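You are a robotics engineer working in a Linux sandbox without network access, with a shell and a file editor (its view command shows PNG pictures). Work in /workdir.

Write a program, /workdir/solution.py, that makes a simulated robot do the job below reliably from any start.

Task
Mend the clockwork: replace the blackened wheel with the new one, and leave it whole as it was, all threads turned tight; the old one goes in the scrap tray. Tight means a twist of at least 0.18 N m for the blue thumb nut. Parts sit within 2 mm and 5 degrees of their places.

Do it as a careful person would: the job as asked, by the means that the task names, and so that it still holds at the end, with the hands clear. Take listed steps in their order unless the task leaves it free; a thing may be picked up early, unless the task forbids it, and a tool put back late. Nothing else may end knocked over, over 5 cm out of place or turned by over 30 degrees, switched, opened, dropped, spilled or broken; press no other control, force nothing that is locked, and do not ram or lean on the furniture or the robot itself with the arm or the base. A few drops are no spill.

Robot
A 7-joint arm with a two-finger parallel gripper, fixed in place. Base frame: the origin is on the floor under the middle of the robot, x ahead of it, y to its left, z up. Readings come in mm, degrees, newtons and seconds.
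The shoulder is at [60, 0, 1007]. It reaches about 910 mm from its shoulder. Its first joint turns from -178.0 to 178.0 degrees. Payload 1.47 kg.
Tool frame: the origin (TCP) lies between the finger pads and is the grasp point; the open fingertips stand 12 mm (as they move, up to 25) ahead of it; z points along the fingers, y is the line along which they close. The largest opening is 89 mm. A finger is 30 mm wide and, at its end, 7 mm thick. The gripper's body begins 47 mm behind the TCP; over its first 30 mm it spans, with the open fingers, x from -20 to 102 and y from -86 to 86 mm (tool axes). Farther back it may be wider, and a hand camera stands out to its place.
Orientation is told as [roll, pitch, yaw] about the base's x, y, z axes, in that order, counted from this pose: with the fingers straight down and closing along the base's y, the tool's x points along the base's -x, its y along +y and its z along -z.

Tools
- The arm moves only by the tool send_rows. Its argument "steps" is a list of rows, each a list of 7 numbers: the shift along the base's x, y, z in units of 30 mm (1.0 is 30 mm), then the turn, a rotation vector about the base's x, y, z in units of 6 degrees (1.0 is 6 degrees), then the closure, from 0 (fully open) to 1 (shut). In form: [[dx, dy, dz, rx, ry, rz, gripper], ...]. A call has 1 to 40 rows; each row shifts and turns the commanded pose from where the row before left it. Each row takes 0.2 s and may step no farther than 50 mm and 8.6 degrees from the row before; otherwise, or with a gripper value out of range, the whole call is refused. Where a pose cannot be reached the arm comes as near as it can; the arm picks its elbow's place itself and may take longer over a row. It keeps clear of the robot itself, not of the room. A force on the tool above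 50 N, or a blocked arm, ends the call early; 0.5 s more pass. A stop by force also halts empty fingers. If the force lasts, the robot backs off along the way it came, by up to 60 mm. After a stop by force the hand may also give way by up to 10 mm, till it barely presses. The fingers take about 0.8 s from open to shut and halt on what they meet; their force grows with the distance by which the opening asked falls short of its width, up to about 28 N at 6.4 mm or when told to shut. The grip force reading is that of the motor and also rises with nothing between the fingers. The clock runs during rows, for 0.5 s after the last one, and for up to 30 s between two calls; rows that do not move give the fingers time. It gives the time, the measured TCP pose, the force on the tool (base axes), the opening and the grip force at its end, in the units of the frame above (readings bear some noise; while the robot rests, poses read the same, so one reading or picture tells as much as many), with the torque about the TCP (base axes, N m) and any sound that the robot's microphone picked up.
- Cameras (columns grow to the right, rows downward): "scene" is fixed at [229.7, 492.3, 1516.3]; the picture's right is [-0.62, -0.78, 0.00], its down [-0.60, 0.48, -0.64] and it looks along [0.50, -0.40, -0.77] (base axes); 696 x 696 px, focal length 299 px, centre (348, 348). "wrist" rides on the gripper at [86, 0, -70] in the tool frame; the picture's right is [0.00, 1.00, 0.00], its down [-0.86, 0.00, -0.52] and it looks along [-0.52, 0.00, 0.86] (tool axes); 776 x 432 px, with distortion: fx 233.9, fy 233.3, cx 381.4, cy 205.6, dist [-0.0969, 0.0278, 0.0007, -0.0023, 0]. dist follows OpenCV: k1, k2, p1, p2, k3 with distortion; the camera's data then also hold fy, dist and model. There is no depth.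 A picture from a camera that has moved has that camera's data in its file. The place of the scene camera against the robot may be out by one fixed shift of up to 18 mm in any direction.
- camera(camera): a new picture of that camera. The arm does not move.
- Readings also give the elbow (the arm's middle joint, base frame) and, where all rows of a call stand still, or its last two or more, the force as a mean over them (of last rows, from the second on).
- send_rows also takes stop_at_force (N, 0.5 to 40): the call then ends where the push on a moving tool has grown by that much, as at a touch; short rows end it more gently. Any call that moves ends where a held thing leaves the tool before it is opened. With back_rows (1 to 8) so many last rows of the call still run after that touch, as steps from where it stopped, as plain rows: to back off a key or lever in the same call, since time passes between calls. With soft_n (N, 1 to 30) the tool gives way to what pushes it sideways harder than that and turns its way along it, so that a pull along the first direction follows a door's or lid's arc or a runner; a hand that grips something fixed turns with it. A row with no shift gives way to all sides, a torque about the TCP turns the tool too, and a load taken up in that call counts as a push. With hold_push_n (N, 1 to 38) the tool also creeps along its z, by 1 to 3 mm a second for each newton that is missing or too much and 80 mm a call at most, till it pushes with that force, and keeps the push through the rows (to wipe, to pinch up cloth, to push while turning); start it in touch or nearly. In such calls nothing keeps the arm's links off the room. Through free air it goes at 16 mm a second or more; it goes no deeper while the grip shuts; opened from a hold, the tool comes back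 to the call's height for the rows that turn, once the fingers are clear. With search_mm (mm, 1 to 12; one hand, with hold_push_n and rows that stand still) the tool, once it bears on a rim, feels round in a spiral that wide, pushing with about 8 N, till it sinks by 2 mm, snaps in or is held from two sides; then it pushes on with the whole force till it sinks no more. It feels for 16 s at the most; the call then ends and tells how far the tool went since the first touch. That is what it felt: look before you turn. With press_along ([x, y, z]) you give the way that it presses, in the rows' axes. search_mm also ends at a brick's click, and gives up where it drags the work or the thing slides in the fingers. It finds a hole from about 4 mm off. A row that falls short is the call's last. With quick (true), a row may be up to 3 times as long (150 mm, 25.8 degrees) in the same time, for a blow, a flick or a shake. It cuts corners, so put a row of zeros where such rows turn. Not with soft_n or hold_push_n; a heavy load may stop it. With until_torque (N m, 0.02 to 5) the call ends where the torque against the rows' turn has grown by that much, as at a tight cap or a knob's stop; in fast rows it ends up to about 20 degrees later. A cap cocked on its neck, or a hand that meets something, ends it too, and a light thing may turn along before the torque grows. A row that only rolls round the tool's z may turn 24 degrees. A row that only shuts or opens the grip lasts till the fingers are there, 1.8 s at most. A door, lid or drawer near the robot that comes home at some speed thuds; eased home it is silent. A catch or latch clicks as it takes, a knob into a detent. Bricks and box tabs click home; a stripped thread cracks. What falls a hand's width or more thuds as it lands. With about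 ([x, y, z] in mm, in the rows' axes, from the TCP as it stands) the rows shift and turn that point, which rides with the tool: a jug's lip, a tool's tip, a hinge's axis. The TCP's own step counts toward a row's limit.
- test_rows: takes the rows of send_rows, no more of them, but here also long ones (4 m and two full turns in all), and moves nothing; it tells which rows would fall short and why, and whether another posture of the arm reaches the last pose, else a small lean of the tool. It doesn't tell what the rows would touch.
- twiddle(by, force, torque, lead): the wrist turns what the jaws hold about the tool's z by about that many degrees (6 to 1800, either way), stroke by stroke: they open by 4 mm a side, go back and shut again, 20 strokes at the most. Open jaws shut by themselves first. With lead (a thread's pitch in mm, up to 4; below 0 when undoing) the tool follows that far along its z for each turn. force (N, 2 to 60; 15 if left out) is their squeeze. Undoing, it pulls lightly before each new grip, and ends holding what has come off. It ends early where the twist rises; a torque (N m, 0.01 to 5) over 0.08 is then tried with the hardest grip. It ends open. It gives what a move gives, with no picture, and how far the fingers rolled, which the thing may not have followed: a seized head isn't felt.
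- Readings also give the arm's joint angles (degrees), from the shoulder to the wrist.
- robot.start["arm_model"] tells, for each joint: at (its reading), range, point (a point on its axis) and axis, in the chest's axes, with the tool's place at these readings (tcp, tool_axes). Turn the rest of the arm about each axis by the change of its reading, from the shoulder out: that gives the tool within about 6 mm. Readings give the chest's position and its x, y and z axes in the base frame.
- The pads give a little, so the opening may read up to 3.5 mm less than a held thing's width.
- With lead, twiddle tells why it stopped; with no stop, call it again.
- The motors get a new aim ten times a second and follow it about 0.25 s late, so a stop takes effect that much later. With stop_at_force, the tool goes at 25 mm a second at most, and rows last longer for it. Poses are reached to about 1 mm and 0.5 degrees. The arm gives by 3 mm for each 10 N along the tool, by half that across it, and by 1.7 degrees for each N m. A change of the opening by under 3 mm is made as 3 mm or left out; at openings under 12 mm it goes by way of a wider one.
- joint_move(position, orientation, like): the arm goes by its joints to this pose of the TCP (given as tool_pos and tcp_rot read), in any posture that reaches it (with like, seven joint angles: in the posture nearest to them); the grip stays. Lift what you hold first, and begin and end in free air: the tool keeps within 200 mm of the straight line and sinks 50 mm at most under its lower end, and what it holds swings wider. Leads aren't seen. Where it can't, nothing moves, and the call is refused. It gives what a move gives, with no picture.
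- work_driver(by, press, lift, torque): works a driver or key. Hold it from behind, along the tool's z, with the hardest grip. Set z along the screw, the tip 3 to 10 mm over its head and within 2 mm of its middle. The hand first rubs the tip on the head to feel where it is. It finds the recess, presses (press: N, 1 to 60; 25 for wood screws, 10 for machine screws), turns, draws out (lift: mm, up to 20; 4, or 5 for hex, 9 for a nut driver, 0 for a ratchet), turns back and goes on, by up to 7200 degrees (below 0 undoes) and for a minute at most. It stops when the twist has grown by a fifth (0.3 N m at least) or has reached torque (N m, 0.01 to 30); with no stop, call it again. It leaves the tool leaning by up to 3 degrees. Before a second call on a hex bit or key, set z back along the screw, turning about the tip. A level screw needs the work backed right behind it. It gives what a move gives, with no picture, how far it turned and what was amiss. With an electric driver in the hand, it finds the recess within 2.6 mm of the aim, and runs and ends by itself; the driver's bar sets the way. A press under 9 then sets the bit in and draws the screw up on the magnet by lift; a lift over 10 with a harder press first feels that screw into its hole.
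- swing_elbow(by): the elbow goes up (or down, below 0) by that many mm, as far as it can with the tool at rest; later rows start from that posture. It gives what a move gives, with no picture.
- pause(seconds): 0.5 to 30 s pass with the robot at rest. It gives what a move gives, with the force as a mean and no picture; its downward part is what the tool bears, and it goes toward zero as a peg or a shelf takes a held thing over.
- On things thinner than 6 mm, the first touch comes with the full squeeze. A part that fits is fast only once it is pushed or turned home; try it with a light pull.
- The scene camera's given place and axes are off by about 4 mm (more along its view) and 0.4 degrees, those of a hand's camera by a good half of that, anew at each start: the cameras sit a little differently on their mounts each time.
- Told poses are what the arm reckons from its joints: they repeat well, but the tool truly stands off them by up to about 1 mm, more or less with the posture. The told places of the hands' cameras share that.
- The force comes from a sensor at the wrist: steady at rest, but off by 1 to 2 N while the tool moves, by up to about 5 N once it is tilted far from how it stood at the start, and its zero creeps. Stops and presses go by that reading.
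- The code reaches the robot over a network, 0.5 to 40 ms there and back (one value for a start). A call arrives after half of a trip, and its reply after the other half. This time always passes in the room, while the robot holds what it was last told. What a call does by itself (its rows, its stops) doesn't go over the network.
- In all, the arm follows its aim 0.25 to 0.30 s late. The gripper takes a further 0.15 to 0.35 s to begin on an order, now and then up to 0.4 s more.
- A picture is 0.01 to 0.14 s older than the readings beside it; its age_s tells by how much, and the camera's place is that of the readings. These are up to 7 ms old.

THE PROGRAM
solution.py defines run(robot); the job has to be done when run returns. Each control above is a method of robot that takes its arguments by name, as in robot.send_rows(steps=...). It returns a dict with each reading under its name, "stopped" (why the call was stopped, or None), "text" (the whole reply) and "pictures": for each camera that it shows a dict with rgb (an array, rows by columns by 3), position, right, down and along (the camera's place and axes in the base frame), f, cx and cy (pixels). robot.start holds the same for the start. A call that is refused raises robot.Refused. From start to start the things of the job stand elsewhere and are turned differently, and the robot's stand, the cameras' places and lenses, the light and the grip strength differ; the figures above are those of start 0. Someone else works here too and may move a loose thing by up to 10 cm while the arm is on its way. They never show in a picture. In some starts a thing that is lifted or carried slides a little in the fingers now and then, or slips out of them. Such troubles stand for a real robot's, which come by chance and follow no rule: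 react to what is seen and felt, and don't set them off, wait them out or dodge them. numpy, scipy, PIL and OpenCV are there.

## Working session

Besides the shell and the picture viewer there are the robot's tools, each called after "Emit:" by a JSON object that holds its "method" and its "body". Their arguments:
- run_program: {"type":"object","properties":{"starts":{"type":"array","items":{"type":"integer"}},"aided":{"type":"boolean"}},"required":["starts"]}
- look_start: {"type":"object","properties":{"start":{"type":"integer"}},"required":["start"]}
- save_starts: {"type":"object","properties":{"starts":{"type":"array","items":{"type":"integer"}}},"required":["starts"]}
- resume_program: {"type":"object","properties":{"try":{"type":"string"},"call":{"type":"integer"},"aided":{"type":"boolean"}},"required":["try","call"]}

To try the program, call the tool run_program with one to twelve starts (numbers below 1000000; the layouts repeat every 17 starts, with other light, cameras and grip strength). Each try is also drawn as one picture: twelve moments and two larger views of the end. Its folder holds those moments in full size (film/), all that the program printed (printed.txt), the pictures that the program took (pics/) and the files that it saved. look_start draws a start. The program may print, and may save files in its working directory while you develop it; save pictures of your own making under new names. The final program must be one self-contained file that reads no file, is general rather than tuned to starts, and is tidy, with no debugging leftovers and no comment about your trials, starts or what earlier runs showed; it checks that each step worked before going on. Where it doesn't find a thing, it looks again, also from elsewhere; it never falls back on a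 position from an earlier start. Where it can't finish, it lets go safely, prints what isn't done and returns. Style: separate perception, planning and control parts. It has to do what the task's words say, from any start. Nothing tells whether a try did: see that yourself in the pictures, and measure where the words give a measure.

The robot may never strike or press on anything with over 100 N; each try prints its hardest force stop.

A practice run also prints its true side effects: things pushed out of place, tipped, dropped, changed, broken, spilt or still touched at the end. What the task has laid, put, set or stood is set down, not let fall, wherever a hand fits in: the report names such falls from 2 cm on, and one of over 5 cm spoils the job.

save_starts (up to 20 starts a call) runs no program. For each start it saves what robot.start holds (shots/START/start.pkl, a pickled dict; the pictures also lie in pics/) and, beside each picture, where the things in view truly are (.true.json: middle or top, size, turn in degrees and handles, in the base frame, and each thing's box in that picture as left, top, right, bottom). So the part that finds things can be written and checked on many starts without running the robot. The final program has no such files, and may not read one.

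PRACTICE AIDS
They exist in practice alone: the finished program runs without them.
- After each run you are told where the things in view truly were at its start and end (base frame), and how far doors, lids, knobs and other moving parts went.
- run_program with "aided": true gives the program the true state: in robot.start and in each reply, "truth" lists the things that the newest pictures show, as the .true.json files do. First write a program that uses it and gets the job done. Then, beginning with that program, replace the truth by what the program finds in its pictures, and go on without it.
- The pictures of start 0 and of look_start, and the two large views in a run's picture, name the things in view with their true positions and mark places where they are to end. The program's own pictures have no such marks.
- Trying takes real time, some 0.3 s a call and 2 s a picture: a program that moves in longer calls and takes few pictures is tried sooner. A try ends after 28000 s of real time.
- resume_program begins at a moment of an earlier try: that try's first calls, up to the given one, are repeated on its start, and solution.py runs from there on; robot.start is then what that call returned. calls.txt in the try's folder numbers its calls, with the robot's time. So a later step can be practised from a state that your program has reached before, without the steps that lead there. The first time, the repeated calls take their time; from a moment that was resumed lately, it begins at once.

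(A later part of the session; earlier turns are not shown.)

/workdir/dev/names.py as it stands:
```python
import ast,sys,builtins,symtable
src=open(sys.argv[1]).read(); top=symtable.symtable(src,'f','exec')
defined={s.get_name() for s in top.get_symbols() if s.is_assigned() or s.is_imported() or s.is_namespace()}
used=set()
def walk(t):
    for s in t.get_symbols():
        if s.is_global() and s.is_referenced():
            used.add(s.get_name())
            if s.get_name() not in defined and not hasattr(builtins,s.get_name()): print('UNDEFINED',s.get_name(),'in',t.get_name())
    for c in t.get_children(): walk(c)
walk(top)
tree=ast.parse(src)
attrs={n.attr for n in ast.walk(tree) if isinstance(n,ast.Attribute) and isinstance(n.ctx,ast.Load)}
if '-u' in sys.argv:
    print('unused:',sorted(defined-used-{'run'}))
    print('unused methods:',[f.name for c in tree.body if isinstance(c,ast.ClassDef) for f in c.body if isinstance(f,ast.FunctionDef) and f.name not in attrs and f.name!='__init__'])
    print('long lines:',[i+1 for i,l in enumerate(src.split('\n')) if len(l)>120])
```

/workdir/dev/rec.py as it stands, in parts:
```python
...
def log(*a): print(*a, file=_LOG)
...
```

```bash
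cd /workdir; awk '/STEP install new/{f=1} f' runs/014_start0/log.txt | grep -v "SNAP" | cut -c1-210 | head -48; for s in 0 2 3 9; do echo == $s; grep "in_hand" runs/014_start$s/log.txt | sed -E 's/\(([0-9.]+), .*HELD/\1/' | cut -c13-130 | head -13; done
```

```text
STEP install new wheel
#271 feel<rise<open t 464.7 [374.7, 411.8, 894.8] [-0.2, 0.1, -13.5] F [0.0, 0.0, 0.5] T [0.01, 0.02, 0.01] op 27.6 0.0 j7 -103.4  
#272 open<open<pick_up t 465.9 [374.8, 411.8, 894.8] [-0.2, 0.1, -13.6] F [0.11, 0.08, 0.36] T [-0.01, 0.03, 0.01] op 23.6 0.2 j7 -103.4  
#273 test_rows can_reach<can_take<pick_up every row is in reach
#274 move<travel<approach t 468.3 [539.2, 353.3, 894.5] [0.0, 0.2, -34.1] F [0.0, 0.2, 0.3] T [-0.02, 0.01, 0.01] op 23.6 0.1 j7 -98.5  
#275 feel<approach<pick_up t 471.9 [540.9, 353.7, 846.0] [0.0, -0.2, -34.7] F [0.3, 0.2, 0.6] T [-0.02, 0.05, 0.01] op 23.6 0.2 j7 -96.2  
    confirm ['new wheel'] (0.55, [540.7 353.5 779.4] y10.7 t0.2)  ERR [-0.3 -0.5 -0.6] tilt 0 0.1s
#277 feel<grip<pick_up t 474.1 [541.0, 353.2, 820.3] [-0.1, -0.2, -34.6] F [0.4, -0.4, 0.1] T [0.08, 0.06, 0.0] op 23.6 0.0 j7 -95.5  
#278 settle<grip<pick_up t 474.9 [541.1, 353.0, 821.9] [0.5, 0.2, -34.6] F [0.0, 0.0, 0.5] T [0.01, 0.0, 0.0] op 23.6 0.1 j7 -96.0  
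#279 settle<grip<pick_up t 475.6 [540.1, 353.7, 821.7] [0.0, 0.3, -34.1] F [0.2, -0.2, 0.4] T [0.04, 0.04, 0.0] op 23.6 0.0 j7 -96.3  
#280 settle<grip<pick_up t 476.4 [540.8, 353.2, 821.9] [-0.1, -0.2, -34.6] F [0.0, 0.1, 0.4] T [-0.01, 0.01, 0.0] op 23.6 0.1 j7 -95.5  
#281 shut<grip<pick_up t 477.8 [540.8, 353.1, 821.8] [-0.1, -0.2, -34.6] F [-0.06, 0.06, 0.48] T [-0.01, 0.01, 0.0] op 11.6 27.7 j7 -95.5  
#282 feel<rise<travel t 482.2 [540.4, 353.6, 912.9] [-0.1, -0.2, -34.6] F [0.0, -0.2, -0.3] T [0.04, 0.02, 0.01] op 11.6 27.9 j7 -98.2  
#283 move<travel<approach t 483.8 [590.7, 199.3, 911.1] [0.1, 0.0, -51.2] F [-0.3, -0.4, -0.5] T [0.1, -0.03, 0.0] op 11.6 27.8 j7 -100.4  
#284 feel<approach<insert t 484.9 [591.0, 197.5, 897.5] [0.2, 0.0, -51.3] F [0.3, 0.0, 0.2] T [0.02, 0.06, -0.01] op 11.6 28.2 j7 -100.1  
    track_clock [] (0.72, [610.8 174.2 780.3] y-51.1 t0.0)  0.1s
    in_hand ['new wheel'] (0.43, [589.2 198.  857.1] y-8.3 t0.4)  HELD [ 1.5 -1.3 40.4] y137.0 t179.8 slant -0.1 ERR [-1.9 -0.1  1.1] tilt 1 0.3s
#286 feel<insert<install t 486.8 [592.7, 198.7, 887.3] [-0.4, -0.1, -51.2] F [0.0, -0.2, -0.2] T [0.04, 0.02, 0.02] op 11.6 27.9 j7 -99.5  
#287 settle<insert<install t 487.6 [592.3, 198.5, 888.1] [0.1, 0.0, -50.7] F [0.2, -0.1, -0.2] T [0.03, 0.05, 0.01] op 11.6 27.6 j7 -100.2  
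#288 settle<insert<install t 488.3 [593.1, 199.4, 887.9] [0.1, 0.0, -51.2] F [0.0, -0.4, -0.1] T [0.07, 0.01, 0.01] op 11.6 27.6 j7 -99.7  
#289 settle<insert<install t 489.1 [592.5, 198.3, 887.5] [0.1, 0.0, -51.2] F [0.2, -0.1, -0.2] T [0.03, 0.05, 0.01] op 11.6 27.9 j7 -99.8  
#290 settle<insert<install t 489.9 [592.6, 198.5, 887.7] [0.1, 0.0, -51.2] F [0.1, -0.2, -0.3] T [0.05, 0.04, 0.01] op 11.6 27.6 j7 -99.8  
#291 feel<insert<install t 496.3 [592.6, 199.3, 847.8] [-0.3, -0.2, -51.2] F [0.1, -0.1, 0.9] T [0.02, 0.01, 0.0] op 11.2 28.1 j7 -98.2 row 29: the force on the tool changed by as much as was asked 
#292 open<install<_pers t 497.4 [592.5, 199.3, 847.7] [-0.3, -0.2, -51.2] F [-0.01, -0.13, 0.64] T [0.01, 0.03, 0.0] op 23.6 0.1 j7 -98.2  
#293 feel<install<_pers t 499.0 [592.5, 199.3, 872.6] [0.2, 0.0, -51.2] F [0.3, -0.1, 0.5] T [0.03, 0.05, 0.0] op 23.6 0.1 j7 -99.2  
    track_clock [] (0.68, [611.  173.5 780. ] y-51.1 t0.0)  0.1s
    on_its_pin ['new wheel'] (0.55, [591.  198.4 805.1] y-11.1 t0.0)  ERR [-1.  -1.6 -0.9] tilt 0 0.3s
STEP install copper wheel
#295 feel<rise<open t 501.0 [592.4, 199.1, 894.8] [0.2, -0.1, -51.2] F [0.0, -0.2, 0.3] T [0.03, 0.02, 0.0] op 23.6 0.2 j7 -99.9  
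#296 test_rows can_reach<can_take<pick_up every row is in reach
#297 move<travel<approach t 503.5 [606.2, 394.2, 895.6] [-0.4, -0.1, -31.9] F [0.2, 0.2, 0.4] T [-0.01, 0.03, 0.02] op 23.6 0.1 j7 -102.4  
#298 feel<approach<pick_up t 506.9 [602.3, 397.0, 844.8] [0.1, 0.4, -31.9] F [0.0, -0.4, 0.7] T [0.08, 0.01, 0.02] op 23.6 0.0 j7 -101.2  
    confirm ['copper wheel'] (0.41, [605.8 396.1 780.7] y-29.8 t0.4)  ERR [-1.3 -0.8  0.7] tilt 0 0.1s
#300 settle<grip<pick_up t 507.9 [605.2, 396.2, 845.0] [0.1, -0.1, -31.9] F [-0.1, -0.6, 0.6] T [0.1, 0.0, 0.0] op 23.6 0.0 j7 -101.2  
#301 feel<grip<pick_up t 509.6 [605.6, 395.7, 822.8] [0.1, -0.1, -32.0] F [0.1, -0.2, 0.4] T [0.04, 0.02, 0.01] op 23.6 0.0 j7 -100.9  
#302 settle<grip<pick_up t 510.4 [605.7, 395.7, 823.1] [0.1, -0.1, -32.0] F [0.1, -0.3, 0.4] T [0.05, 0.03, 0.01] op 23.6 0.0 j7 -100.9  
#303 settle<grip<pick_up t 511.2 [606.1, 396.2, 823.4] [-0.4, -0.1, -32.5] F [0.0, -0.2, 0.4] T [0.04, 0.01, 0.0] op 23.6 0.1 j7 -100.5  
#304 settle<grip<pick_up t 512.0 [605.7, 396.3, 822.5] [0.1, 0.0, -31.7] F [0.3, -0.4, 0.7] T [0.06, 0.04, 0.01] op 23.6 0.1 j7 -101.2  
#305 shut<grip<pick_up t 513.4 [605.7, 396.2, 822.4] [0.1, 0.0, -31.7] F [0.19, -0.36, 0.64] T [0.04, 0.05, 0.0] op 11.2 27.9 j7 -101.2  
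#306 feel<rise<travel t 517.5 [605.6, 396.8, 912.5] [0.2, 0.0, -31.7] F [0.2, -0.3, -0.2] T [0.04, 0.04, 0.01] op 11.2 27.6 j7 -103.0  
#307 move<travel<approach t 519.5 [611.3, 173.0, 912.7] [-0.4, 0.2, -51.4] F [0.5, -0.4, 0.6] T [0.05, 0.1, 0.01] op 11.2 27.5 j7 -103.2  
#308 feel<approach<insert t 520.9 [610.4, 173.5, 896.7] [0.1, 0.0, -50.9] F [0.0, -0.4, -0.2] T [0.05, 0.02, 0.01] op 11.2 27.9 j7 -103.3  
    track_clock [] (0.71, [610.8 174.2 780.2] y-51.1 t0.0)  0.1s
    in_hand ['copper wheel'] (0.38, [608.8 173.5 856. ] y-38.8 t0.2)  HELD [ 1.  -1.3 40.7] y167.9 t179.9 slant -0.1 ERR [-2.2  0.5  2. ] tilt 1 0.4s
#310 feel<insert<install t 522.8 [612.6, 174.9, 887.5] [0.1, -0.1, -50.9] F [0.1, -0.5, -0.1] T [0.08, 0.03, 0.01] op 11.2 28.2 j7 -102.9  
#311 settle<insert<install t 523.5 [612.2, 173.5, 887.9] [0.0, 0.4, -51.4] F [0.1, -0.2, -0.1] T [0.01, 0.04, 0.01] op 11.2 27.8 j7 -102.9  
#312 settle<insert<install t 524.3 [613.2, 174.4, 888.4] [0.1, -0.1, -50.9] F [0.2, -0.5, 0.0] T [0.09, 0.05, 0.01] op 11.2 27.7 j7 -102.9  
#313 settle<insert<install t 525.1 [612.4, 174.9, 888.1] [0.1, -0.1, -50.9] F [0.4, -0.5, 0.0] T [0.09, 0.06, 0.01] op 11.2 28.2 j7 -102.9  
== 0
['first thumb nut'] 0.45 [ 0.8 -1.7 28.2] y-119.7 t179.0 slant -1.0 ERR [-1.  -0.7 -0. ] tilt 0 0.2s
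['second thumb nut'] 0.48 [-1.3 -1.5 32.6] y-133.4 t179.0 slant 1.0 ERR [-0.4 -1.1 -1.4] tilt 0 0.2s
['bridge'] 0.62 [ 0.4 -1.4 25.2] y180.0 t179.2 slant -0.8 ERR [-1.2  0.   1.1] tilt 0 0.2s
['silver wheel'] 0.42 [ 0.7 -1.6 47.3] y171.8 t179.7 slant -0.3 ERR [-1.2 -1.   0.4] tilt 0 0.4s
['copper wheel'] 0.41 [ 1.2 -1.6 39.9] y-179.7 t179.7 slant -0.3 ERR [-2.5 -0.3  1.6] tilt 0 0.4s
['blackened wheel'] 0.47 [ 0.4 -1.5 42.1] y-180.0 t179.6 slant 0.4 ERR [-0.9 -0.8 -0.6] tilt 0 0.4s
['new wheel'] 0.43 [ 1.5 -1.3 40.4] y137.0 t179.8 slant -0.1 ERR [-1.9 -0.1  1.1] tilt 1 0.3s
['copper wheel'] 0.38 [ 1.  -1.3 40.7] y167.9 t179.9 slant -0.1 ERR [-2.2  0.5  2. ] tilt 1 0.4s
['copper wheel'] 0.39 [ 2.5 -1.6 38.9] y107.8 t179.7 slant -0.3 ERR [-2.9  1.3  3.6] tilt 0 0.4s
['copper wheel'] 0.25 [ 2.  -1.9 39.8] y105.8 t178.6 slant -1.4 ERR [-3.   1.5  2.5] tilt 0 0.4s
['copper wheel'] 0.25 [ 1.8 -1.8 39.8] y106.8 t178.6 slant -1.4 ERR [-2.3  1.3  2.4] tilt 0 0.4s
['copper wheel'] 0.40 [ 1.9 -1.3 39.4] y108.2 t178.4 slant -1.6 ERR [-2.4  1.   2.6] tilt 1 0.3s
['copper wheel'] 0.37 [ 2.8 -1.8 38.7] y109.8 t178.5 slant -1.5 ERR [-2.9  1.8  3.3] tilt 1 0.3s
== 2
['first thumb nut'] 0.43 [ 1.1  0.  28.7] y-155.6 t178.6 slant -1.4 ERR [ 0.3  0.1 -0.6] tilt 0 0.2s
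['second thumb nut'] 0.36 [ 0.7  0.2 28.7] y-163.4 t179.1 slant -0.9 ERR [ 0.7  0.1 -0.6] tilt 0 0.2s
['bridge'] 0.53 [-0.9  0.2 27.3] y-179.6 t179.0 slant 1.0 ERR [ 0.6  0.2 -1.7] tilt 0 0.2s
['silver wheel'] 0.43 [ 1.   0.3 47. ] y179.6 t179.5 slant 0.5 ERR [-1.   2.6  1. ] tilt 0 0.3s
['copper wheel'] 0.47 [ 1.   1.1 41.5] y-179.7 t179.3 slant 0.7 ERR [-2.8  0.4  1. ] tilt 1 0.4s
['blackened wheel'] 0.52 [-0.1  0.7 43. ] y180.0 t180.0 slant -0.0 ERR [-0.4  1.3 -0.5] tilt 1 0.3s
['new wheel'] 0.44 [ 0.8  0.5 41.4] y87.5 t179.7 slant 0.1 ERR [-1.   1.3  0.6] tilt 0 0.3s
['new wheel'] 0.37 [ 2.   0.2 41.1] y22.0 t179.7 slant 0.0 ERR [-2.3  1.8  0.6] tilt 0 0.3s
['copper wheel'] 0.43 [ 1.2  0.6 41.4] y-178.8 t179.1 slant -0.9 ERR [-1.9  2.5  1.2] tilt 1 0.4s
['copper wheel'] 0.48 [ 1.3  0.2 41.5] y-178.9 t178.7 slant -1.3 ERR [-1.7  1.6  1.5] tilt 1 0.3s
['copper wheel'] 0.20 [ 3.1 -0.1 40. ] y177.9 t179.5 slant -0.5 ERR [-4.2  3.1  2.9] tilt 1 0.4s
['copper wheel'] 0.23 [ 3.9  0.4 38.8] y177.4 t179.9 slant 0.0 ERR [-4.8  3.1  3.7] tilt 0 0.4s
['copper wheel'] 0.49 [ 2.5  0.6 40.1] y108.9 t178.5 slant -1.5 ERR [-3.3  2.4  2.8] tilt 1 0.3s
== 3
['first thumb nut'] 0.41 [-0.1 -1.1 27.2] y-177.1 t178.6 slant -1.4 ERR [-0.5 -1.2  0.5] tilt 0 0.2s
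['second thumb nut'] 0.42 [-0.5 -0.7 27.6] y178.7 t178.5 slant -1.5 ERR [-0.1 -0.2  0.9] tilt 0 0.2s
['bridge'] 0.59 [-0.8 -0.9 26.3] y-179.6 t179.1 slant 0.9 ERR [-0.4 -0.1  0.4] tilt 1 0.2s
['silver wheel'] 0.39 [ 0.7 -0.3 44.2] y179.6 t179.0 slant 1.0 ERR [-1.1  1.4  3.2] tilt 0 0.3s
['silver wheel'] 0.36 [ 0.4  0.2 44.8] y-178.8 t179.9 slant 0.1 ERR [-0.9  0.6  2.4] tilt 0 0.4s
['copper wheel'] 0.44 [ 0.9 -1.  40.6] y-179.6 t179.8 slant -0.2 ERR [-2.4  0.   2.2] tilt 0 0.3s
['blackened wheel'] 0.49 [ 0.  -1.4 43.1] y179.2 t180.0 slant 0.0 ERR [-0.4 -1.1  0.4] tilt 0 0.4s
['new wheel'] 0.38 [ 2.7 -1.4 40.6] y105.4 t179.8 slant 0.1 ERR [-2.3 -0.8  1.3] tilt 0 0.3s
['new wheel'] 0.40 [ 2.9 -1.1 39.8] y101.0 t179.5 slant 0.4 ERR [-2.5 -0.6  2.3] tilt 0 0.4s
['copper wheel'] 0.46 [ 4.9 -1.6 41.7] y-179.5 t174.7 slant -5.3 ERR [-2.8 -0.4  1.9] tilt 1 0.3s
['copper wheel'] 0.46 [ 6.5 -1.2 39.9] y-177.4 t175.5 slant -4.5 ERR [-5.5  0.4  3.8] tilt 5 0.4s
['copper wheel'] 0.21 [ 7.  -1.3 38.4] y-174.8 t176.6 slant -3.4 ERR [-5.6  0.5  4.6] tilt 0 0.4s
['copper wheel'] 0.20 [ 5.7 -1.1 38.4] y-179.6 t175.7 slant -4.3 ERR [-3.3  0.1  4.3] tilt 0 0.4s
== 9
['first thumb nut'] 0.50 [-0.5 -0.1 26.9] y163.0 t178.3 slant -1.7 ERR [-0.  -0.3  1.1] tilt 0 0.2s
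['second thumb nut'] 0.46 [-1.2 -0.2 27.8] y163.5 t179.0 slant -1.0 ERR [-0.1 -0.5  1. ] tilt 0 0.2s
['bridge'] 0.53 [-1.  -0.9 27.8] y-0.0 t179.3 slant 0.7 ERR [ 0.8 -0.6 -1.3] tilt 0 0.2s
['silver wheel'] 0.42 [ 1.   0.5 46.1] y164.8 t180.0 slant 0.0 ERR [-0.5  0.2  1.6] tilt 0 0.4s
['copper wheel'] 0.38 [ 6.6 -0.4 40.2] y-91.4 t168.5 slant -11.5 ERR [-3.5  2.9  3.9] tilt 1 0.3s
['copper wheel'] 0.35 [ 7.4 -0.7 39.6] y-93.5 t168.3 slant -11.7 ERR [-4.8  2.4  4. ] tilt 1 0.3s
['copper wheel'] 0.28 [ 5.5 -0.1 42.1] y-104.2 t167.9 slant -12.1 ERR [-1.3  2.4  2.1] tilt 1 0.4s
['blackened wheel'] 0.41 [ 0.1  0.1 41.2] y167.9 t179.8 slant -0.2 ERR [-0.4 -0.3  0.3] tilt 0 0.3s
['new wheel'] 0.36 [ 0.5 -0.8 41.1] y152.9 t178.7 slant 1.2 ERR [-0.9  0.2  1.1] tilt 0 0.3s
['new wheel'] 0.29 [ 1.2 -0.9 40.3] y153.2 t178.3 slant 1.6 ERR [-1.2  0.3  1.9] tilt 2 0.3s
['new wheel'] 0.26 [ 1.8 -1.  40.5] y152.5 t178.2 slant 1.7 ERR [-2.1  0.   1.8] tilt 0 0.3s
['copper wheel'] 0.41 [ 3.4 -0.9 38.5] y-165.9 t179.7 slant 0.1 ERR [-3.7  0.9  4.1] tilt 1 0.3s
['copper wheel'] 0.43 [ 3.6 -1.1 39.7] y-165.2 t178.9 slant -1.1 ERR [-3.   0.5  3.4] tilt 2 0.4s
```

```bash
cd /workdir; cat > dev/l.sh <<'EOF'
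#!/bin/bash
# l.sh run from-pattern nlines : compact log
awk -v p="$2" '$0~p{f=1} f' /workdir/runs/$1/log.txt | grep -vE "settle<|test_rows|track_clock \[\] \(0\.[6-9]|regrip|roll<" | sed -E 's/ T \[[^]]*\]//; s/ j7 [-0-9.]+//; s/ [0-9.]+s$//; s/the force on the tool changed by as much as was asked/FORCE/; s/(SNAP [0-9]+).*/\1/; s/<[a-z_]+ t / t /' | awk '/SNAP/{printf "%s v%s", $1,$3; next} {print}' | cut -c1-${4:-175} | head -${3:-40}
EOF
chmod +x dev/l.sh; dev/l.sh 014_start3 "STEP make_room" 22; echo; grep -E "copper" runs/014_start3/log.txt | cut -c1-170 | head -9; echo;  grep -E "silver|copper" runs/014_start9/log.txt | cut -c1-190 | head -24
```

```text
STEP make_room 
#20 open<open t 83.3 [634.9, 234.0, 905.7] [0.1, -0.2, -61.2] F [0.11, 0.19, -0.03] op 28.3 0.0  
#21 move<travel t 85.3 [595.7, -3.8, 894.7] [0.0, 0.1, -12.7] F [-0.2, 0.3, 0.4] op 28.3 0.2  
#22 feel<approach t 86.6 [596.5, -5.4, 879.6] [-0.1, 0.1, -13.0] F [-0.1, -0.1, 0.3] op 28.3 0.1  
#23 v9    on_its_pin ['bridge'] (0.49, [594.7  -4.5 837.5] y-12.9 t0.0)  ERR [-0.3 -0.5  0.5] tilt 0
#25 feel<grip t 89.2 [594.2, -4.2, 863.8] [-0.1, 0.1, -13.0] F [0.0, -0.1, -0.1] op 28.3 0.1  
#31 shut<grip t 94.3 [595.4, -3.4, 863.6] [-0.1, 0.1, -12.9] F [0.66, 1.21, 0.16] op 16.1 28.3  
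#32 feel<slide_clock t 96.9 [568.4, 11.7, 863.8] [-0.3, -0.6, -14.1] F [9.8, -8.6, 0.4] op 16.1 27.6  
#33 open<slide_clock t 98.7 [568.4, 11.5, 863.8] [-0.3, -0.6, -14.2] F [-0.17, 0.14, 0.35] op 27.6 0.0  
#34 feel<rise t 100.6 [564.2, 19.4, 895.2] [0.3, -0.1, -13.0] F [0.0, 0.2, 0.1] op 27.6 0.1  
#35 v10PRINT Setback: the clockwork did not slide all the way.
STEP park first thumb nut
#36 open<open t 101.8 [564.4, 19.4, 895.5] [0.3, -0.1, -13.0] F [0.1, 0.07, 0.0] op 36.9 0.1  
#37 move<travel t 102.8 [498.5, 28.2, 894.3] [0.1, 0.0, -11.4] F [-0.4, -0.1, -0.1] op 36.9 0.0  
#38 feel<approach t 103.7 [499.3, 27.1, 892.3] [0.1, 0.1, -11.4] F [0.0, -0.4, 0.0] op 36.9 0.1  
#39 v11    on_its_pin ['first thumb nut'] (0.53, [498.9  28.1 845.1] y-14.1 t0.0)  ERR [-0.1 -0.9  0.6] tilt 0
#41 feel<grip t 106.4 [499.1, 28.2, 872.3] [-0.3, -0.1, -11.4] F [0.2, -0.5, 0.3] op 36.9 0.2  
#42 shut<grip t 107.8 [499.2, 29.5, 872.5] [-0.3, -0.1, -11.3] F [0.58, 1.44, 0.04] op 25.2 27.7  
#100 feel<unscrew t 199.7 [499.2, 28.9, 878.6] [0.1, -0.4, -11.4] F [-1.0, 0.9, 0.5] op 24.7 28.0 row 2: FORCE 
#105 feel<unscrew t 206.9 [498.7, 27.9, 888.2] [-0.1, -0.2, -11.5] F [-0.8, -0.2, -0.3] op 24.7 28.0  
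#106 feel<fetch t 207.6 [498.7, 27.8, 890.1] [-0.1, -0.2, -11.5] F [-0.3, -0.2, -0.3] op 24.7 27.2  
#107 feel<rise t 209.2 [499.0, 27.7, 898.2] [-0.1, -0.2, -11.5] F [-0.7, -0.5, -0.4] op 24.7 27.7  

STEP park copper wheel
    on_its_pin ['copper wheel'] (0.49, [567.2   9.1 807. ] y-15.3 t0.0)  ERR [-0.8 -0.9  1. ] tilt 0 0.3s
    in_hand ['copper wheel'] (0.44, [458.6 307.  812.2] y-30.5 t0.3)  HELD [ 0.9 -1.  40.6] y-179.6 t179.8 slant -0.2 ERR [-2.4  0.   2.2] tilt 0 0.3s
    confirm ['copper wheel'] (0.42, [461.8 306.7 780.4] y-30.6 t0.4)  ERR [-0.3 -1.2  0.4] tilt 0 0.1s
STEP install copper wheel
    confirm ['copper wheel'] (0.46, [461.5 306.9 780.7] y-30.3 t0.7)  ERR [-0.6 -1.   0.7] tilt 0 0.1s
    in_hand ['copper wheel'] (0.46, [561.8   9.  856. ] y-15.4 t5.4)  HELD [ 4.9 -1.6 41.7] y-179.5 t174.7 slant -5.3 ERR [-2.8 -0.4  1.9] tilt 1 0.3s
    in_hand ['copper wheel'] (0.46, [565.7  10.4 847.8] y-17.2 t0.7)  HELD [ 6.5 -1.2 39.9] y-177.4 t175.5 slant -4.5 ERR [-5.5  0.4  3.8] tilt 5 0.4s
    in_hand ['copper wheel'] (0.21, [562.9  10.4 810.6] y-19.8 t1.6)  HELD [ 7.  -1.3 38.4] y-174.8 t176.6 slant -3.4 ERR [-5.6  0.5  4.6] tilt 0 0.4s

STEP park silver wheel
    on_its_pin ['silver wheel'] (0.24, [708.5 -55.8 806.5] y-3.2 t0.0)  ERR [-0.5  0.2  0.5] tilt 0 0.3s
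PRINT Setback: the silver wheel is not in its place.
    on_its_pin ['silver wheel'] (0.45, [708.5 -56.3 805.8] y-4.0 t0.0)  ERR [-0.5 -0.3 -0.2] tilt 0 0.9s
    search ['silver wheel'] ((0.46, [708.4 -56.8 805.8] y67.8 t1.5), (0.24, [727.4  -1.6 789.9] y31.8 t3.7), (0.21, [675.3 -52.3 805.7] y63.2 t3.8), (0.19, [ 748.5 -155.   779.5] y-179.6 t48
    on_its_pin ['silver wheel'] (0.21, [708.7 -55.9 806.3] y-3.0 t0.0)  ERR [-0.3  0.1  0.3] tilt 0 0.3s
PRINT Setback: the silver wheel is not in its place.
    on_its_pin ['silver wheel'] (0.46, [708.5 -56.3 805.3] y-3.7 t0.0)  ERR [-0.5 -0.3 -0.7] tilt 0 1.0s
    search ['silver wheel'] ((0.46, [709.  -56.7 805.3] y-3.2 t1.4), (0.23, [726.7  -1.4 789.6] y32.3 t2.2), (0.18, [739.8 -18.4 788.7] y-169.5 t56.7), (0.17, [ 747.8 -153.9  784. ] y-164.9 
    on_its_pin ['silver wheel'] (0.21, [708.7 -55.8 806.2] y-4.0 t0.0)  ERR [-0.3  0.2  0.2] tilt 0 0.3s
PRINT Setback: the silver wheel is not in its place.
    on_its_pin ['silver wheel'] (0.46, [708.5 -56.4 805.5] y-4.3 t0.0)  ERR [-0.5 -0.4 -0.5] tilt 0 0.9s
    search ['silver wheel'] ((0.47, [708.5 -56.9 805.6] y-4.1 t1.5), (0.24, [726.5  -1.  790.1] y31.1 t3.3), (0.19, [ 748.  -154.9  783.8] y173.8 t52.3), (0.18, [739.4 -17.5 787.2] y-171.1 t
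    on_its_pin ['silver wheel'] (0.28, [708.5 -55.9 806.4] y-3.0 t0.0)  ERR [-0.5  0.1  0.4] tilt 0 0.3s
    in_hand ['silver wheel'] (0.42, [611.4 173.2 812.6] y-44.6 t0.2)  HELD [ 1.   0.5 46.1] y164.8 t180.0 slant 0.0 ERR [-0.5  0.2  1.6] tilt 0 0.4s
    confirm ['silver wheel'] (0.57, [613.3 170.8 779.9] y-44.7 t0.2)  ERR [ 0.3 -1.1 -0.1] tilt 0 0.1s
STEP park copper wheel
    on_its_pin ['copper wheel'] (0.41, [676.2 -54.  806.8] y-3.8 t0.0)  ERR [-0.8 -0.   0.8] tilt 0 0.3s
PRINT Setback: the copper wheel slipped out of the fingers.
    search ['copper wheel'] ((0.38, [612.9 169.7 782.9] y25.7 t8.5), (0.37, [615.9 289.1 778.2] y31.9 t4.6), (0.30, [611.7 170.6 783.9] y19.6 t5.9), (0.16, [515.1  98.1 786.3] y78.9 t36.3), 
    search ['copper wheel'] ((0.67, [615.7 286.7 779.1] y31.7 t1.3), (0.21, [617.7 159.2 796.3] y122.0 t38.1), (0.20, [495.9 356.1 790.2] y168.0 t34.8), (0.15, [607.4 185.4 793.7] y92.9 t39.
    confirm ['copper wheel'] (0.36, [615.7 287.4 779.3] y32.9 t1.2)  ERR [-0.2 -0.3 -0.7] tilt 0 0.1s
    in_hand ['copper wheel'] (0.38, [544.9 221.8 813.9] y-133.1 t1.7)  HELD [ 6.6 -0.4 40.2] y-91.4 t168.5 slant -11.5 ERR [-3.5  2.9  3.9] tilt 1 0.3s
    in_hand ['copper wheel'] (0.35, [547.3 220.6 784. ] y-131.6 t0.7)  HELD [ 7.4 -0.7 39.6] y-93.5 t168.3 slant -11.7 ERR [-4.8  2.4  4. ] tilt 1 0.3s
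```

```bash
cd /workdir && wc -l dev/src/*.py && cat dev/build.sh
```

```text
   58 dev/src/a_head.py
  114 dev/src/b_solids.py
  167 dev/src/c_things.py
  184 dev/src/d_vision.py
  237 dev/src/e_search.py
  270 dev/src/f_plan.py
  166 dev/src/g_control.py
  408 dev/src/h_job.py
 1604 total
#!/bin/bash
# build.sh [final | extra dev files...]
cd /workdir
if [ "$1" = final ]; then cat dev/src/*.py > solution.py; else cat dev/src/*.py "$@" dev/rec.py > solution.py; fi
python -m py_compile solution.py && python dev/names.py solution.py && wc -l solution.py
```

```bash
cd /workdir && cat dev/src/a_head.py dev/src/b_solids.py dev/src/c_things.py
```

```text
"""Mend the clockwork: swap the blackened wheel for the new one and do the thumb nuts up again.

The file has five parts: the shapes of the things, perception, planning, control and the job.
Lengths are in mm and angles in degrees; a pose is a 4 x 4 matrix in the base frame.
"""
from functools import cached_property, lru_cache
from itertools import product

import cv2
import numpy as np
from scipy.spatial.transform import Rotation

UP = np.array([0.0, 0.0, 1.0])
FINGERS_DOWN = np.diag([-1.0, 1.0, -1.0])


def pose_of(position=(0, 0, 0), rotation=np.eye(3)):
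    pose = np.eye(4)
    pose[:3, :3], pose[:3, 3] = rotation, position
    return pose


def turn(vector):
    return cv2.Rodrigues(np.radians(np.asarray(vector, float)))[0]


def flat_pose(x, y, z, yaw=0.0):
    return pose_of((x, y, z), turn(yaw * UP))


def apply(pose, points):
    return np.asarray(points) @ pose[:3, :3].T + pose[:3, 3]


def inverse(pose):
    return pose_of(-pose[:3, 3] @ pose[:3, :3], pose[:3, :3].T)


def shifted(pose, shift):
    return pose_of(pose[:3, 3] + shift, pose[:3, :3])


def heading(vector):
    return np.degrees(np.arctan2(vector[1], vector[0]))


def direction(angle):
    return turn(angle * UP)[:, 0]


def tilt_of(pose):
    return np.degrees(np.arccos(np.clip(pose[2, 2], -1, 1)))


def wrapped(angle, period=360.0):
    return (angle + period / 2) % period - period / 2


# ======================================================================================
# Shapes
# ======================================================================================

SPACING = 2.5
SKIN = 0.3
ALL, OUTLINE, SHARP = "all edges", "all but the holes", "all but toothed rims"


@lru_cache(maxsize=None)
def circle(x, y, z, radius):
    """Points, tangents and outward normals along a level circle."""
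    count = max(10, int(2 * np.pi * radius / SPACING))
    angle = np.arange(count) * 2 * np.pi / count
    out = np.stack([np.cos(angle), np.sin(angle), np.zeros(count)], 1)
    return out * radius + [x, y, z], np.cross(UP, out), out


def segment(start, end):
    """Points and tangents along a straight edge."""
    span = np.subtract(end, start)
    count = max(2, int(np.linalg.norm(span) / SPACING))
    points = start + span * ((np.arange(count) + 0.5) / count)[:, None]
    return points, np.tile(span / np.linalg.norm(span), (count, 1))


def crossing(start, step, low, high):
    """Between which fractions of its length a line lies between two bounds."""
    step = np.where(np.abs(step) < 1e-9, 1e-9, step)
    first, second = (low - start) / step, (high - start) / step
    return np.minimum(first, second), np.maximum(first, second)


class Cylinder:
    """An upright cylinder; `holes` are (x, y, radius). A thin one shows only its outline."""

    def __init__(self, x, y, radius, low, high, holes=(), drawn=True, toothed=False):
        self.centre, self.radius, self.low, self.high = np.array([x, y, 0.0]), radius, low, high
        self.holes, self.drawn, self.toothed = holes, drawn, toothed

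    def corners(self):
        return np.concatenate([circle(*self.centre[:2], z, self.radius)[0] for z in (self.low, self.high)])

    def edges(self, eye, detail):
        found, thick = [], self.high - self.low > 6
        for z, face_seen in ((self.high, eye[2] > self.high), (self.low, eye[2] < self.low)):
            points, tangents, out = circle(*self.centre[:2], z, self.radius)
            wall_seen = np.sum((eye - points) * out, 1) > 0
            keep = (wall_seen | face_seen) if thick else (wall_seen != face_seen)
            keep &= not (self.toothed and detail == SHARP)
            found.append((points[keep], tangents[keep]))
            if face_seen and detail != OUTLINE:
                found += [circle(self.centre[0] + x, self.centre[1] + y, z, r)[:2] for x, y, r in self.holes]
        towards = (eye - self.centre) * [1, 1, 0]
        distance = np.linalg.norm(towards)
        if thick and distance > 3 * self.radius:
            for side in (-1, 1):
                angle = heading(towards) + side * np.degrees(np.arccos(self.radius / distance))
                foot = self.centre + self.radius * direction(angle)
                found.append(segment(foot + self.low * UP, foot + self.high * UP))
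        return found

    def hides(self, points, eye):
        ray = eye - points
        enter, leave = crossing(points[:, 2], ray[:, 2], self.low + SKIN, self.high - SKIN)
        enter, leave = np.maximum(enter, 0), np.minimum(leave, 1)
        offset, flat = (points - self.centre)[:, :2], ray[:, :2]
        nearest = np.clip(-np.sum(offset * flat, 1) / (np.sum(flat * flat, 1) + 1e-9), enter, leave)
        gap = np.linalg.norm(offset + nearest[:, None] * flat, axis=1)
        return (enter < leave) & (gap < self.radius - SKIN)


class Box:
    """A box between two corners; `holes` are (x, y, radius). Its level edges are drawn."""

    def __init__(self, low, high, holes=(), drawn=True):
        self.low, self.high = np.array(low, float), np.array(high, float)
        self.holes, self.drawn = holes, drawn

    def corners(self):
        return np.array(list(product(*zip(self.low, self.high))))

    def edges(self, eye, detail):
        (x0, y0, z0), (x1, y1, z1) = self.low, self.high
        corners = np.array([[x0, y0, 0], [x1, y0, 0], [x1, y1, 0], [x0, y1, 0], [x0, y0, 0]])
        found, thick = [], z1 - z0 > 6
        for z, face_seen in ((z1, eye[2] > z1), (z0, eye[2] < z0)):
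            for start, end in zip(corners[:-1], corners[1:]):
                wall_seen = (eye - start) @ np.cross(end - start, UP) > 0
                if (wall_seen or face_seen) if thick else (wall_seen != face_seen):
                    found.append(segment(start + z * UP, end + z * UP))
            if face_seen and detail != OUTLINE:
                found += [circle(x, y, z, r)[:2] for x, y, r in self.holes]
        return found

    def hides(self, points, eye):
        enter, leave = crossing(points, eye - points, self.low + SKIN, self.high - SKIN)
        return np.maximum(enter.max(1), 0) < np.minimum(leave.min(1), 1)


def hidden(solids, points, eye):
    """Which points the solids hide from the eye, all in one frame."""
    return np.any([solid.hides(points, eye) for solid in solids], axis=0)


def outline(solids, pose, eye, detail=ALL):
    """Points and tangents, in the base frame, of the edges that a thing shows to the eye."""
    eye = apply(inverse(pose), eye)
    found = [edge for solid in solids if solid.drawn for edge in solid.edges(eye, detail)]
    points, tangents = (np.concatenate(part) for part in zip(*found))
    keep = ~hidden(solids, points, eye)
    return apply(pose, points[keep]), tangents[keep] @ pose[:3, :3].T


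BENCH = 780.0
STUDS = (-72.0, 72.0)
PINS = (-32.0, 0.0, 32.0)
PLATE_TOP, PILLAR_TOP, PIN_TOP, BRIDGE_TOP, STUD_TOP, CLOCK_TOP = 26.0, 57.0, 63.0, 65.0, 75.0, 78.0
PITCH, THREAD_LENGTH = 1.0, 6.5
TRAY_FLOOR = 4.0
FULLY_OPEN = 88.7
PAD_HALF_WIDTH = 15.0


def fingertips(opening):
    """How far the fingertips stand ahead of the TCP."""
    return float(np.interp(opening, [16, 26, 40, 60, FULLY_OPEN], [25.1, 24.9, 24.1, 21.0, 12.1]))


def hand_shape(opening):
    """The fingers and the gripper's body, in the tool frame."""
    tip, solids = fingertips(opening), [Box((-23, -48, -170), (23, 48, -44))]
    for front, back, thickness in ((0, 18, 7), (18, 38, 12), (38, 52, 22), (52, 80, 46)):
        for side in (-1, 1):
            near, far = sorted((side * (opening / 2 - 0.5), side * (opening / 2 + thickness)))
            solids.append(Box((-PAD_HALF_WIDTH, near, tip - back), (PAD_HALF_WIDTH, far, tip - front)))
    return solids


@lru_cache(maxsize=None)
def hand_points(opening):
    """Points that fill the hand, with its knuckles, its camera and the wrist, in the tool frame."""
    knuckles = 60 + 0.3 * opening
    boxes = hand_shape(opening) + [Box((-15, -knuckles, -90), (15, knuckles, -47)),
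                                   Box((20, -25, -100), (102, 25, -47)), Box((-55, -55, -300), (55, 55, -150))]
    clouds = []
    for box in boxes:
        counts = np.clip((box.high - box.low) // 9 + 2, 2, 8).astype(int)
        clouds.append(list(product(*map(np.linspace, box.low, box.high, counts))))
    return np.concatenate(clouds)


class Thing:
    """Something on the bench: its shape, its looks, and where it was last seen.

    `period` is the turn about its axis after which it looks the same (0 if it is round).
    `rests` are the (tilt, height of its origin) in which it can lie on a level surface.
    `tint` bounds its green and its blue as shares of its red, at the points `painted`.
    """

    def __init__(self, name, solids, radius, height, period, rests=((0, 0),), tint=None, painted=None):
        self.name, self.solids, self.radius, self.height = name, solids, radius, height
        self.period, self.rests, self.tint, self.painted = period, rests, tint, painted
        self.pose, self.mounted, self.doubtful = None, False, False

    def middle(self, pose=None):
        return apply(self.pose if pose is None else pose, [0, 0, self.height / 2])

    def corners(self, pose):
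        return apply(pose, np.concatenate([solid.corners() for solid in self.solids]))


class Part(Thing):
    """A piece of the clockwork that the robot handles.

    `seat` is its place in the clockwork, and `entry` the height at which it meets its pin or stud.
    The fingers take it across `width`, their tips at the height `neck`.
    """

    def __init__(self, *shape, seat, entry, width, neck, **looks):
        super().__init__(*shape, **looks)
        self.seat, self.entry, self.width, self.neck = np.array(seat), entry, width, neck
        self.opening = width + 12
        self.mounted = True


def wheel(name, pin, radius, face, hole_radius, tint):
    pinion = 8.6
    holes = [(*(0.615 * radius * direction(angle)[:2]), hole_radius) for angle in range(0, 360, 72)]
    solids = [Cylinder(0, 0, radius, face - 1, face, holes, toothed=True),
              Cylinder(0, 0, 5.75, face, 30.2, [(0, 0, 1.8)]),
              Cylinder(0, 0, pinion, 0, face - 1, drawn=face > 10, toothed=True)]
    tipped = np.arctan2(face - 3, radius + 1 - pinion)
    return Part(name, solids, radius + 1, 30.0, 72, rests=((0, 0), (np.degrees(tipped), pinion * np.sin(tipped))),
                tint=tint, painted=circle(0, 0, face, 0.87 * radius)[0],
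                seat=(pin, 0, PLATE_TOP), entry=PIN_TOP, width=11.5, neck=max(17.0, face + 2))


def thumb_nut(name, stud):
    solids = [Cylinder(0, 0, 12.45, 2.7, 12.7, [(0, 0, 3.2)]), Cylinder(0, 0, 7, 0, 2.7, drawn=False)]
    return Part(name, solids, 13, 13.0, 0, rests=((0, 0), (90, 12.5)),
                tint=((0.6, 3), (0.65, 5)), painted=circle(0, 0, 12, 8)[0],
                seat=(stud, 0, BRIDGE_TOP), entry=STUD_TOP, width=25.0, neck=2.0)


def bridge():
    holes = [(x, 0, 2.8) for x in PINS] + [(x, 0, 4.2) for x in STUDS]
    return Part("bridge", [Box((-83.7, -7.9, 0.3), (83.7, 7.9, 7.8), holes)], 84, 8.0, 180,
                seat=(0, 0, PILLAR_TOP), entry=STUD_TOP, width=16.0, neck=1.2)


def clockwork(whole):
    """The plate with what is fixed to it, and if whole with its bridge and nuts.

    The origin is on the bench under the middle pin; x runs from the worn wheel to the silver one.
    """
    solids = [Box((-85.6, -33.8, 23), (85.6, 93.5, PLATE_TOP)), Box((-80, -28, 0), (80, 88, 23), drawn=False),
              Cylinder(-32, 47.2, 40, 27.1, 29.3), Cylinder(-32, 47.2, 17.9, 29.3, 48.2),
              Cylinder(-32, 47.2, 11.5, 48.2, 51.1), Cylinder(45, 50, 17.1, 33.6, 35.6)]
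    solids += [Cylinder(x, 0, 5.7, PLATE_TOP, PILLAR_TOP) for x in STUDS]
    if whole:
        solids += [Box((-83.7, -7.9, 57.3), (83.7, 7.9, 64.8), [(x, 0, 2.8) for x in PINS]),
                   Box((-58, -24, PLATE_TOP), (53, 24, 42), drawn=False)]
        solids += [Cylinder(x, 0, 12.45, 67.7, 77.7, [(0, 0, 3.2)]) for x in STUDS]
    else:
        solids += [Cylinder(x, 0, 3, PILLAR_TOP, STUD_TOP, drawn=False) for x in STUDS]
    return Thing("clockwork", solids, 127, CLOCK_TOP, 360)


def scrap_tray():
    return Thing("scrap tray", [Box((-49, -44, 1), (49, 44, 22))], 67, 22.0, 180,
                 tint=((0, 0.6), (0.1, 0.6)), painted=circle(0, 0, 15, 36)[0])


class Scene:
    """What the robot knows of the bench."""

    def __init__(self):
        brass, copper, grey = ((0.55, 1), (0, 0.42)), ((0.3, 0.72), (0, 0.5)), ((0.75, 1.2), (0.6, 1.3))
        self.clock, self.tray, self.bridge = clockwork(False), scrap_tray(), bridge()
        self.old = wheel("blackened wheel", PINS[0], 25.6, 8.2, 5.0, ((0.78, 1.2), (0.35, 1)))
        self.new = wheel("new wheel", PINS[0], 25.6, 8.2, 5.0, brass)
        self.copper = wheel("copper wheel", PINS[1], 23.3, 14.2, 4.65, copper)
        self.silver = wheel("silver wheel", PINS[2], 20.5, 20.3, 3.85, grey)
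        self.nuts = [thumb_nut("first thumb nut", STUDS[0]), thumb_nut("second thumb nut", STUDS[1])]
        self.parts = [self.old, self.new, self.copper, self.silver, self.bridge, *self.nuts]
        self.new.mounted = False

    def seat_of(self, part):
        return self.clock.pose @ pose_of(part.seat)

    def rise_of(self, part):
        return part.pose[2, 3] - self.seat_of(part)[2, 3]

    def is_seated(self, part, rest=0.0):
        return part.mounted and not part.doubtful and self.rise_of(part) < rest + 1.5

    def seat_is_free_for(self, part):
        return not any(other.mounted and np.array_equal(other.seat, part.seat)
                       for other in self.parts if other is not part)

    def is_in_tray(self, part):
        middle = apply(inverse(self.tray.pose), part.middle())
        return bool(np.all(np.abs(middle) < self.tray.solids[0].high + [-12, -12, 6]))

    def put_clock(self, pose):
        """Records the clockwork's pose; the parts on it go along."""
        before, self.clock.pose = self.clock.pose, pose
        for part in self.parts:
            if part.mounted:
                part.pose = self.seat_of(part) if part.pose is None else pose @ inverse(before) @ part.pose

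    def things(self, *but):
        return [thing for thing in (self.clock, self.tray, *self.parts) if thing.pose is not None and thing not in but]

    def screens(self, thing):
        """The shapes and poses of what stands near enough to hide some of a thing."""
        return [(other.solids, other.pose) for other in self.things(thing, self.tray)
                if np.linalg.norm(other.middle() - thing.middle()) < other.radius + thing.radius + 40]
```

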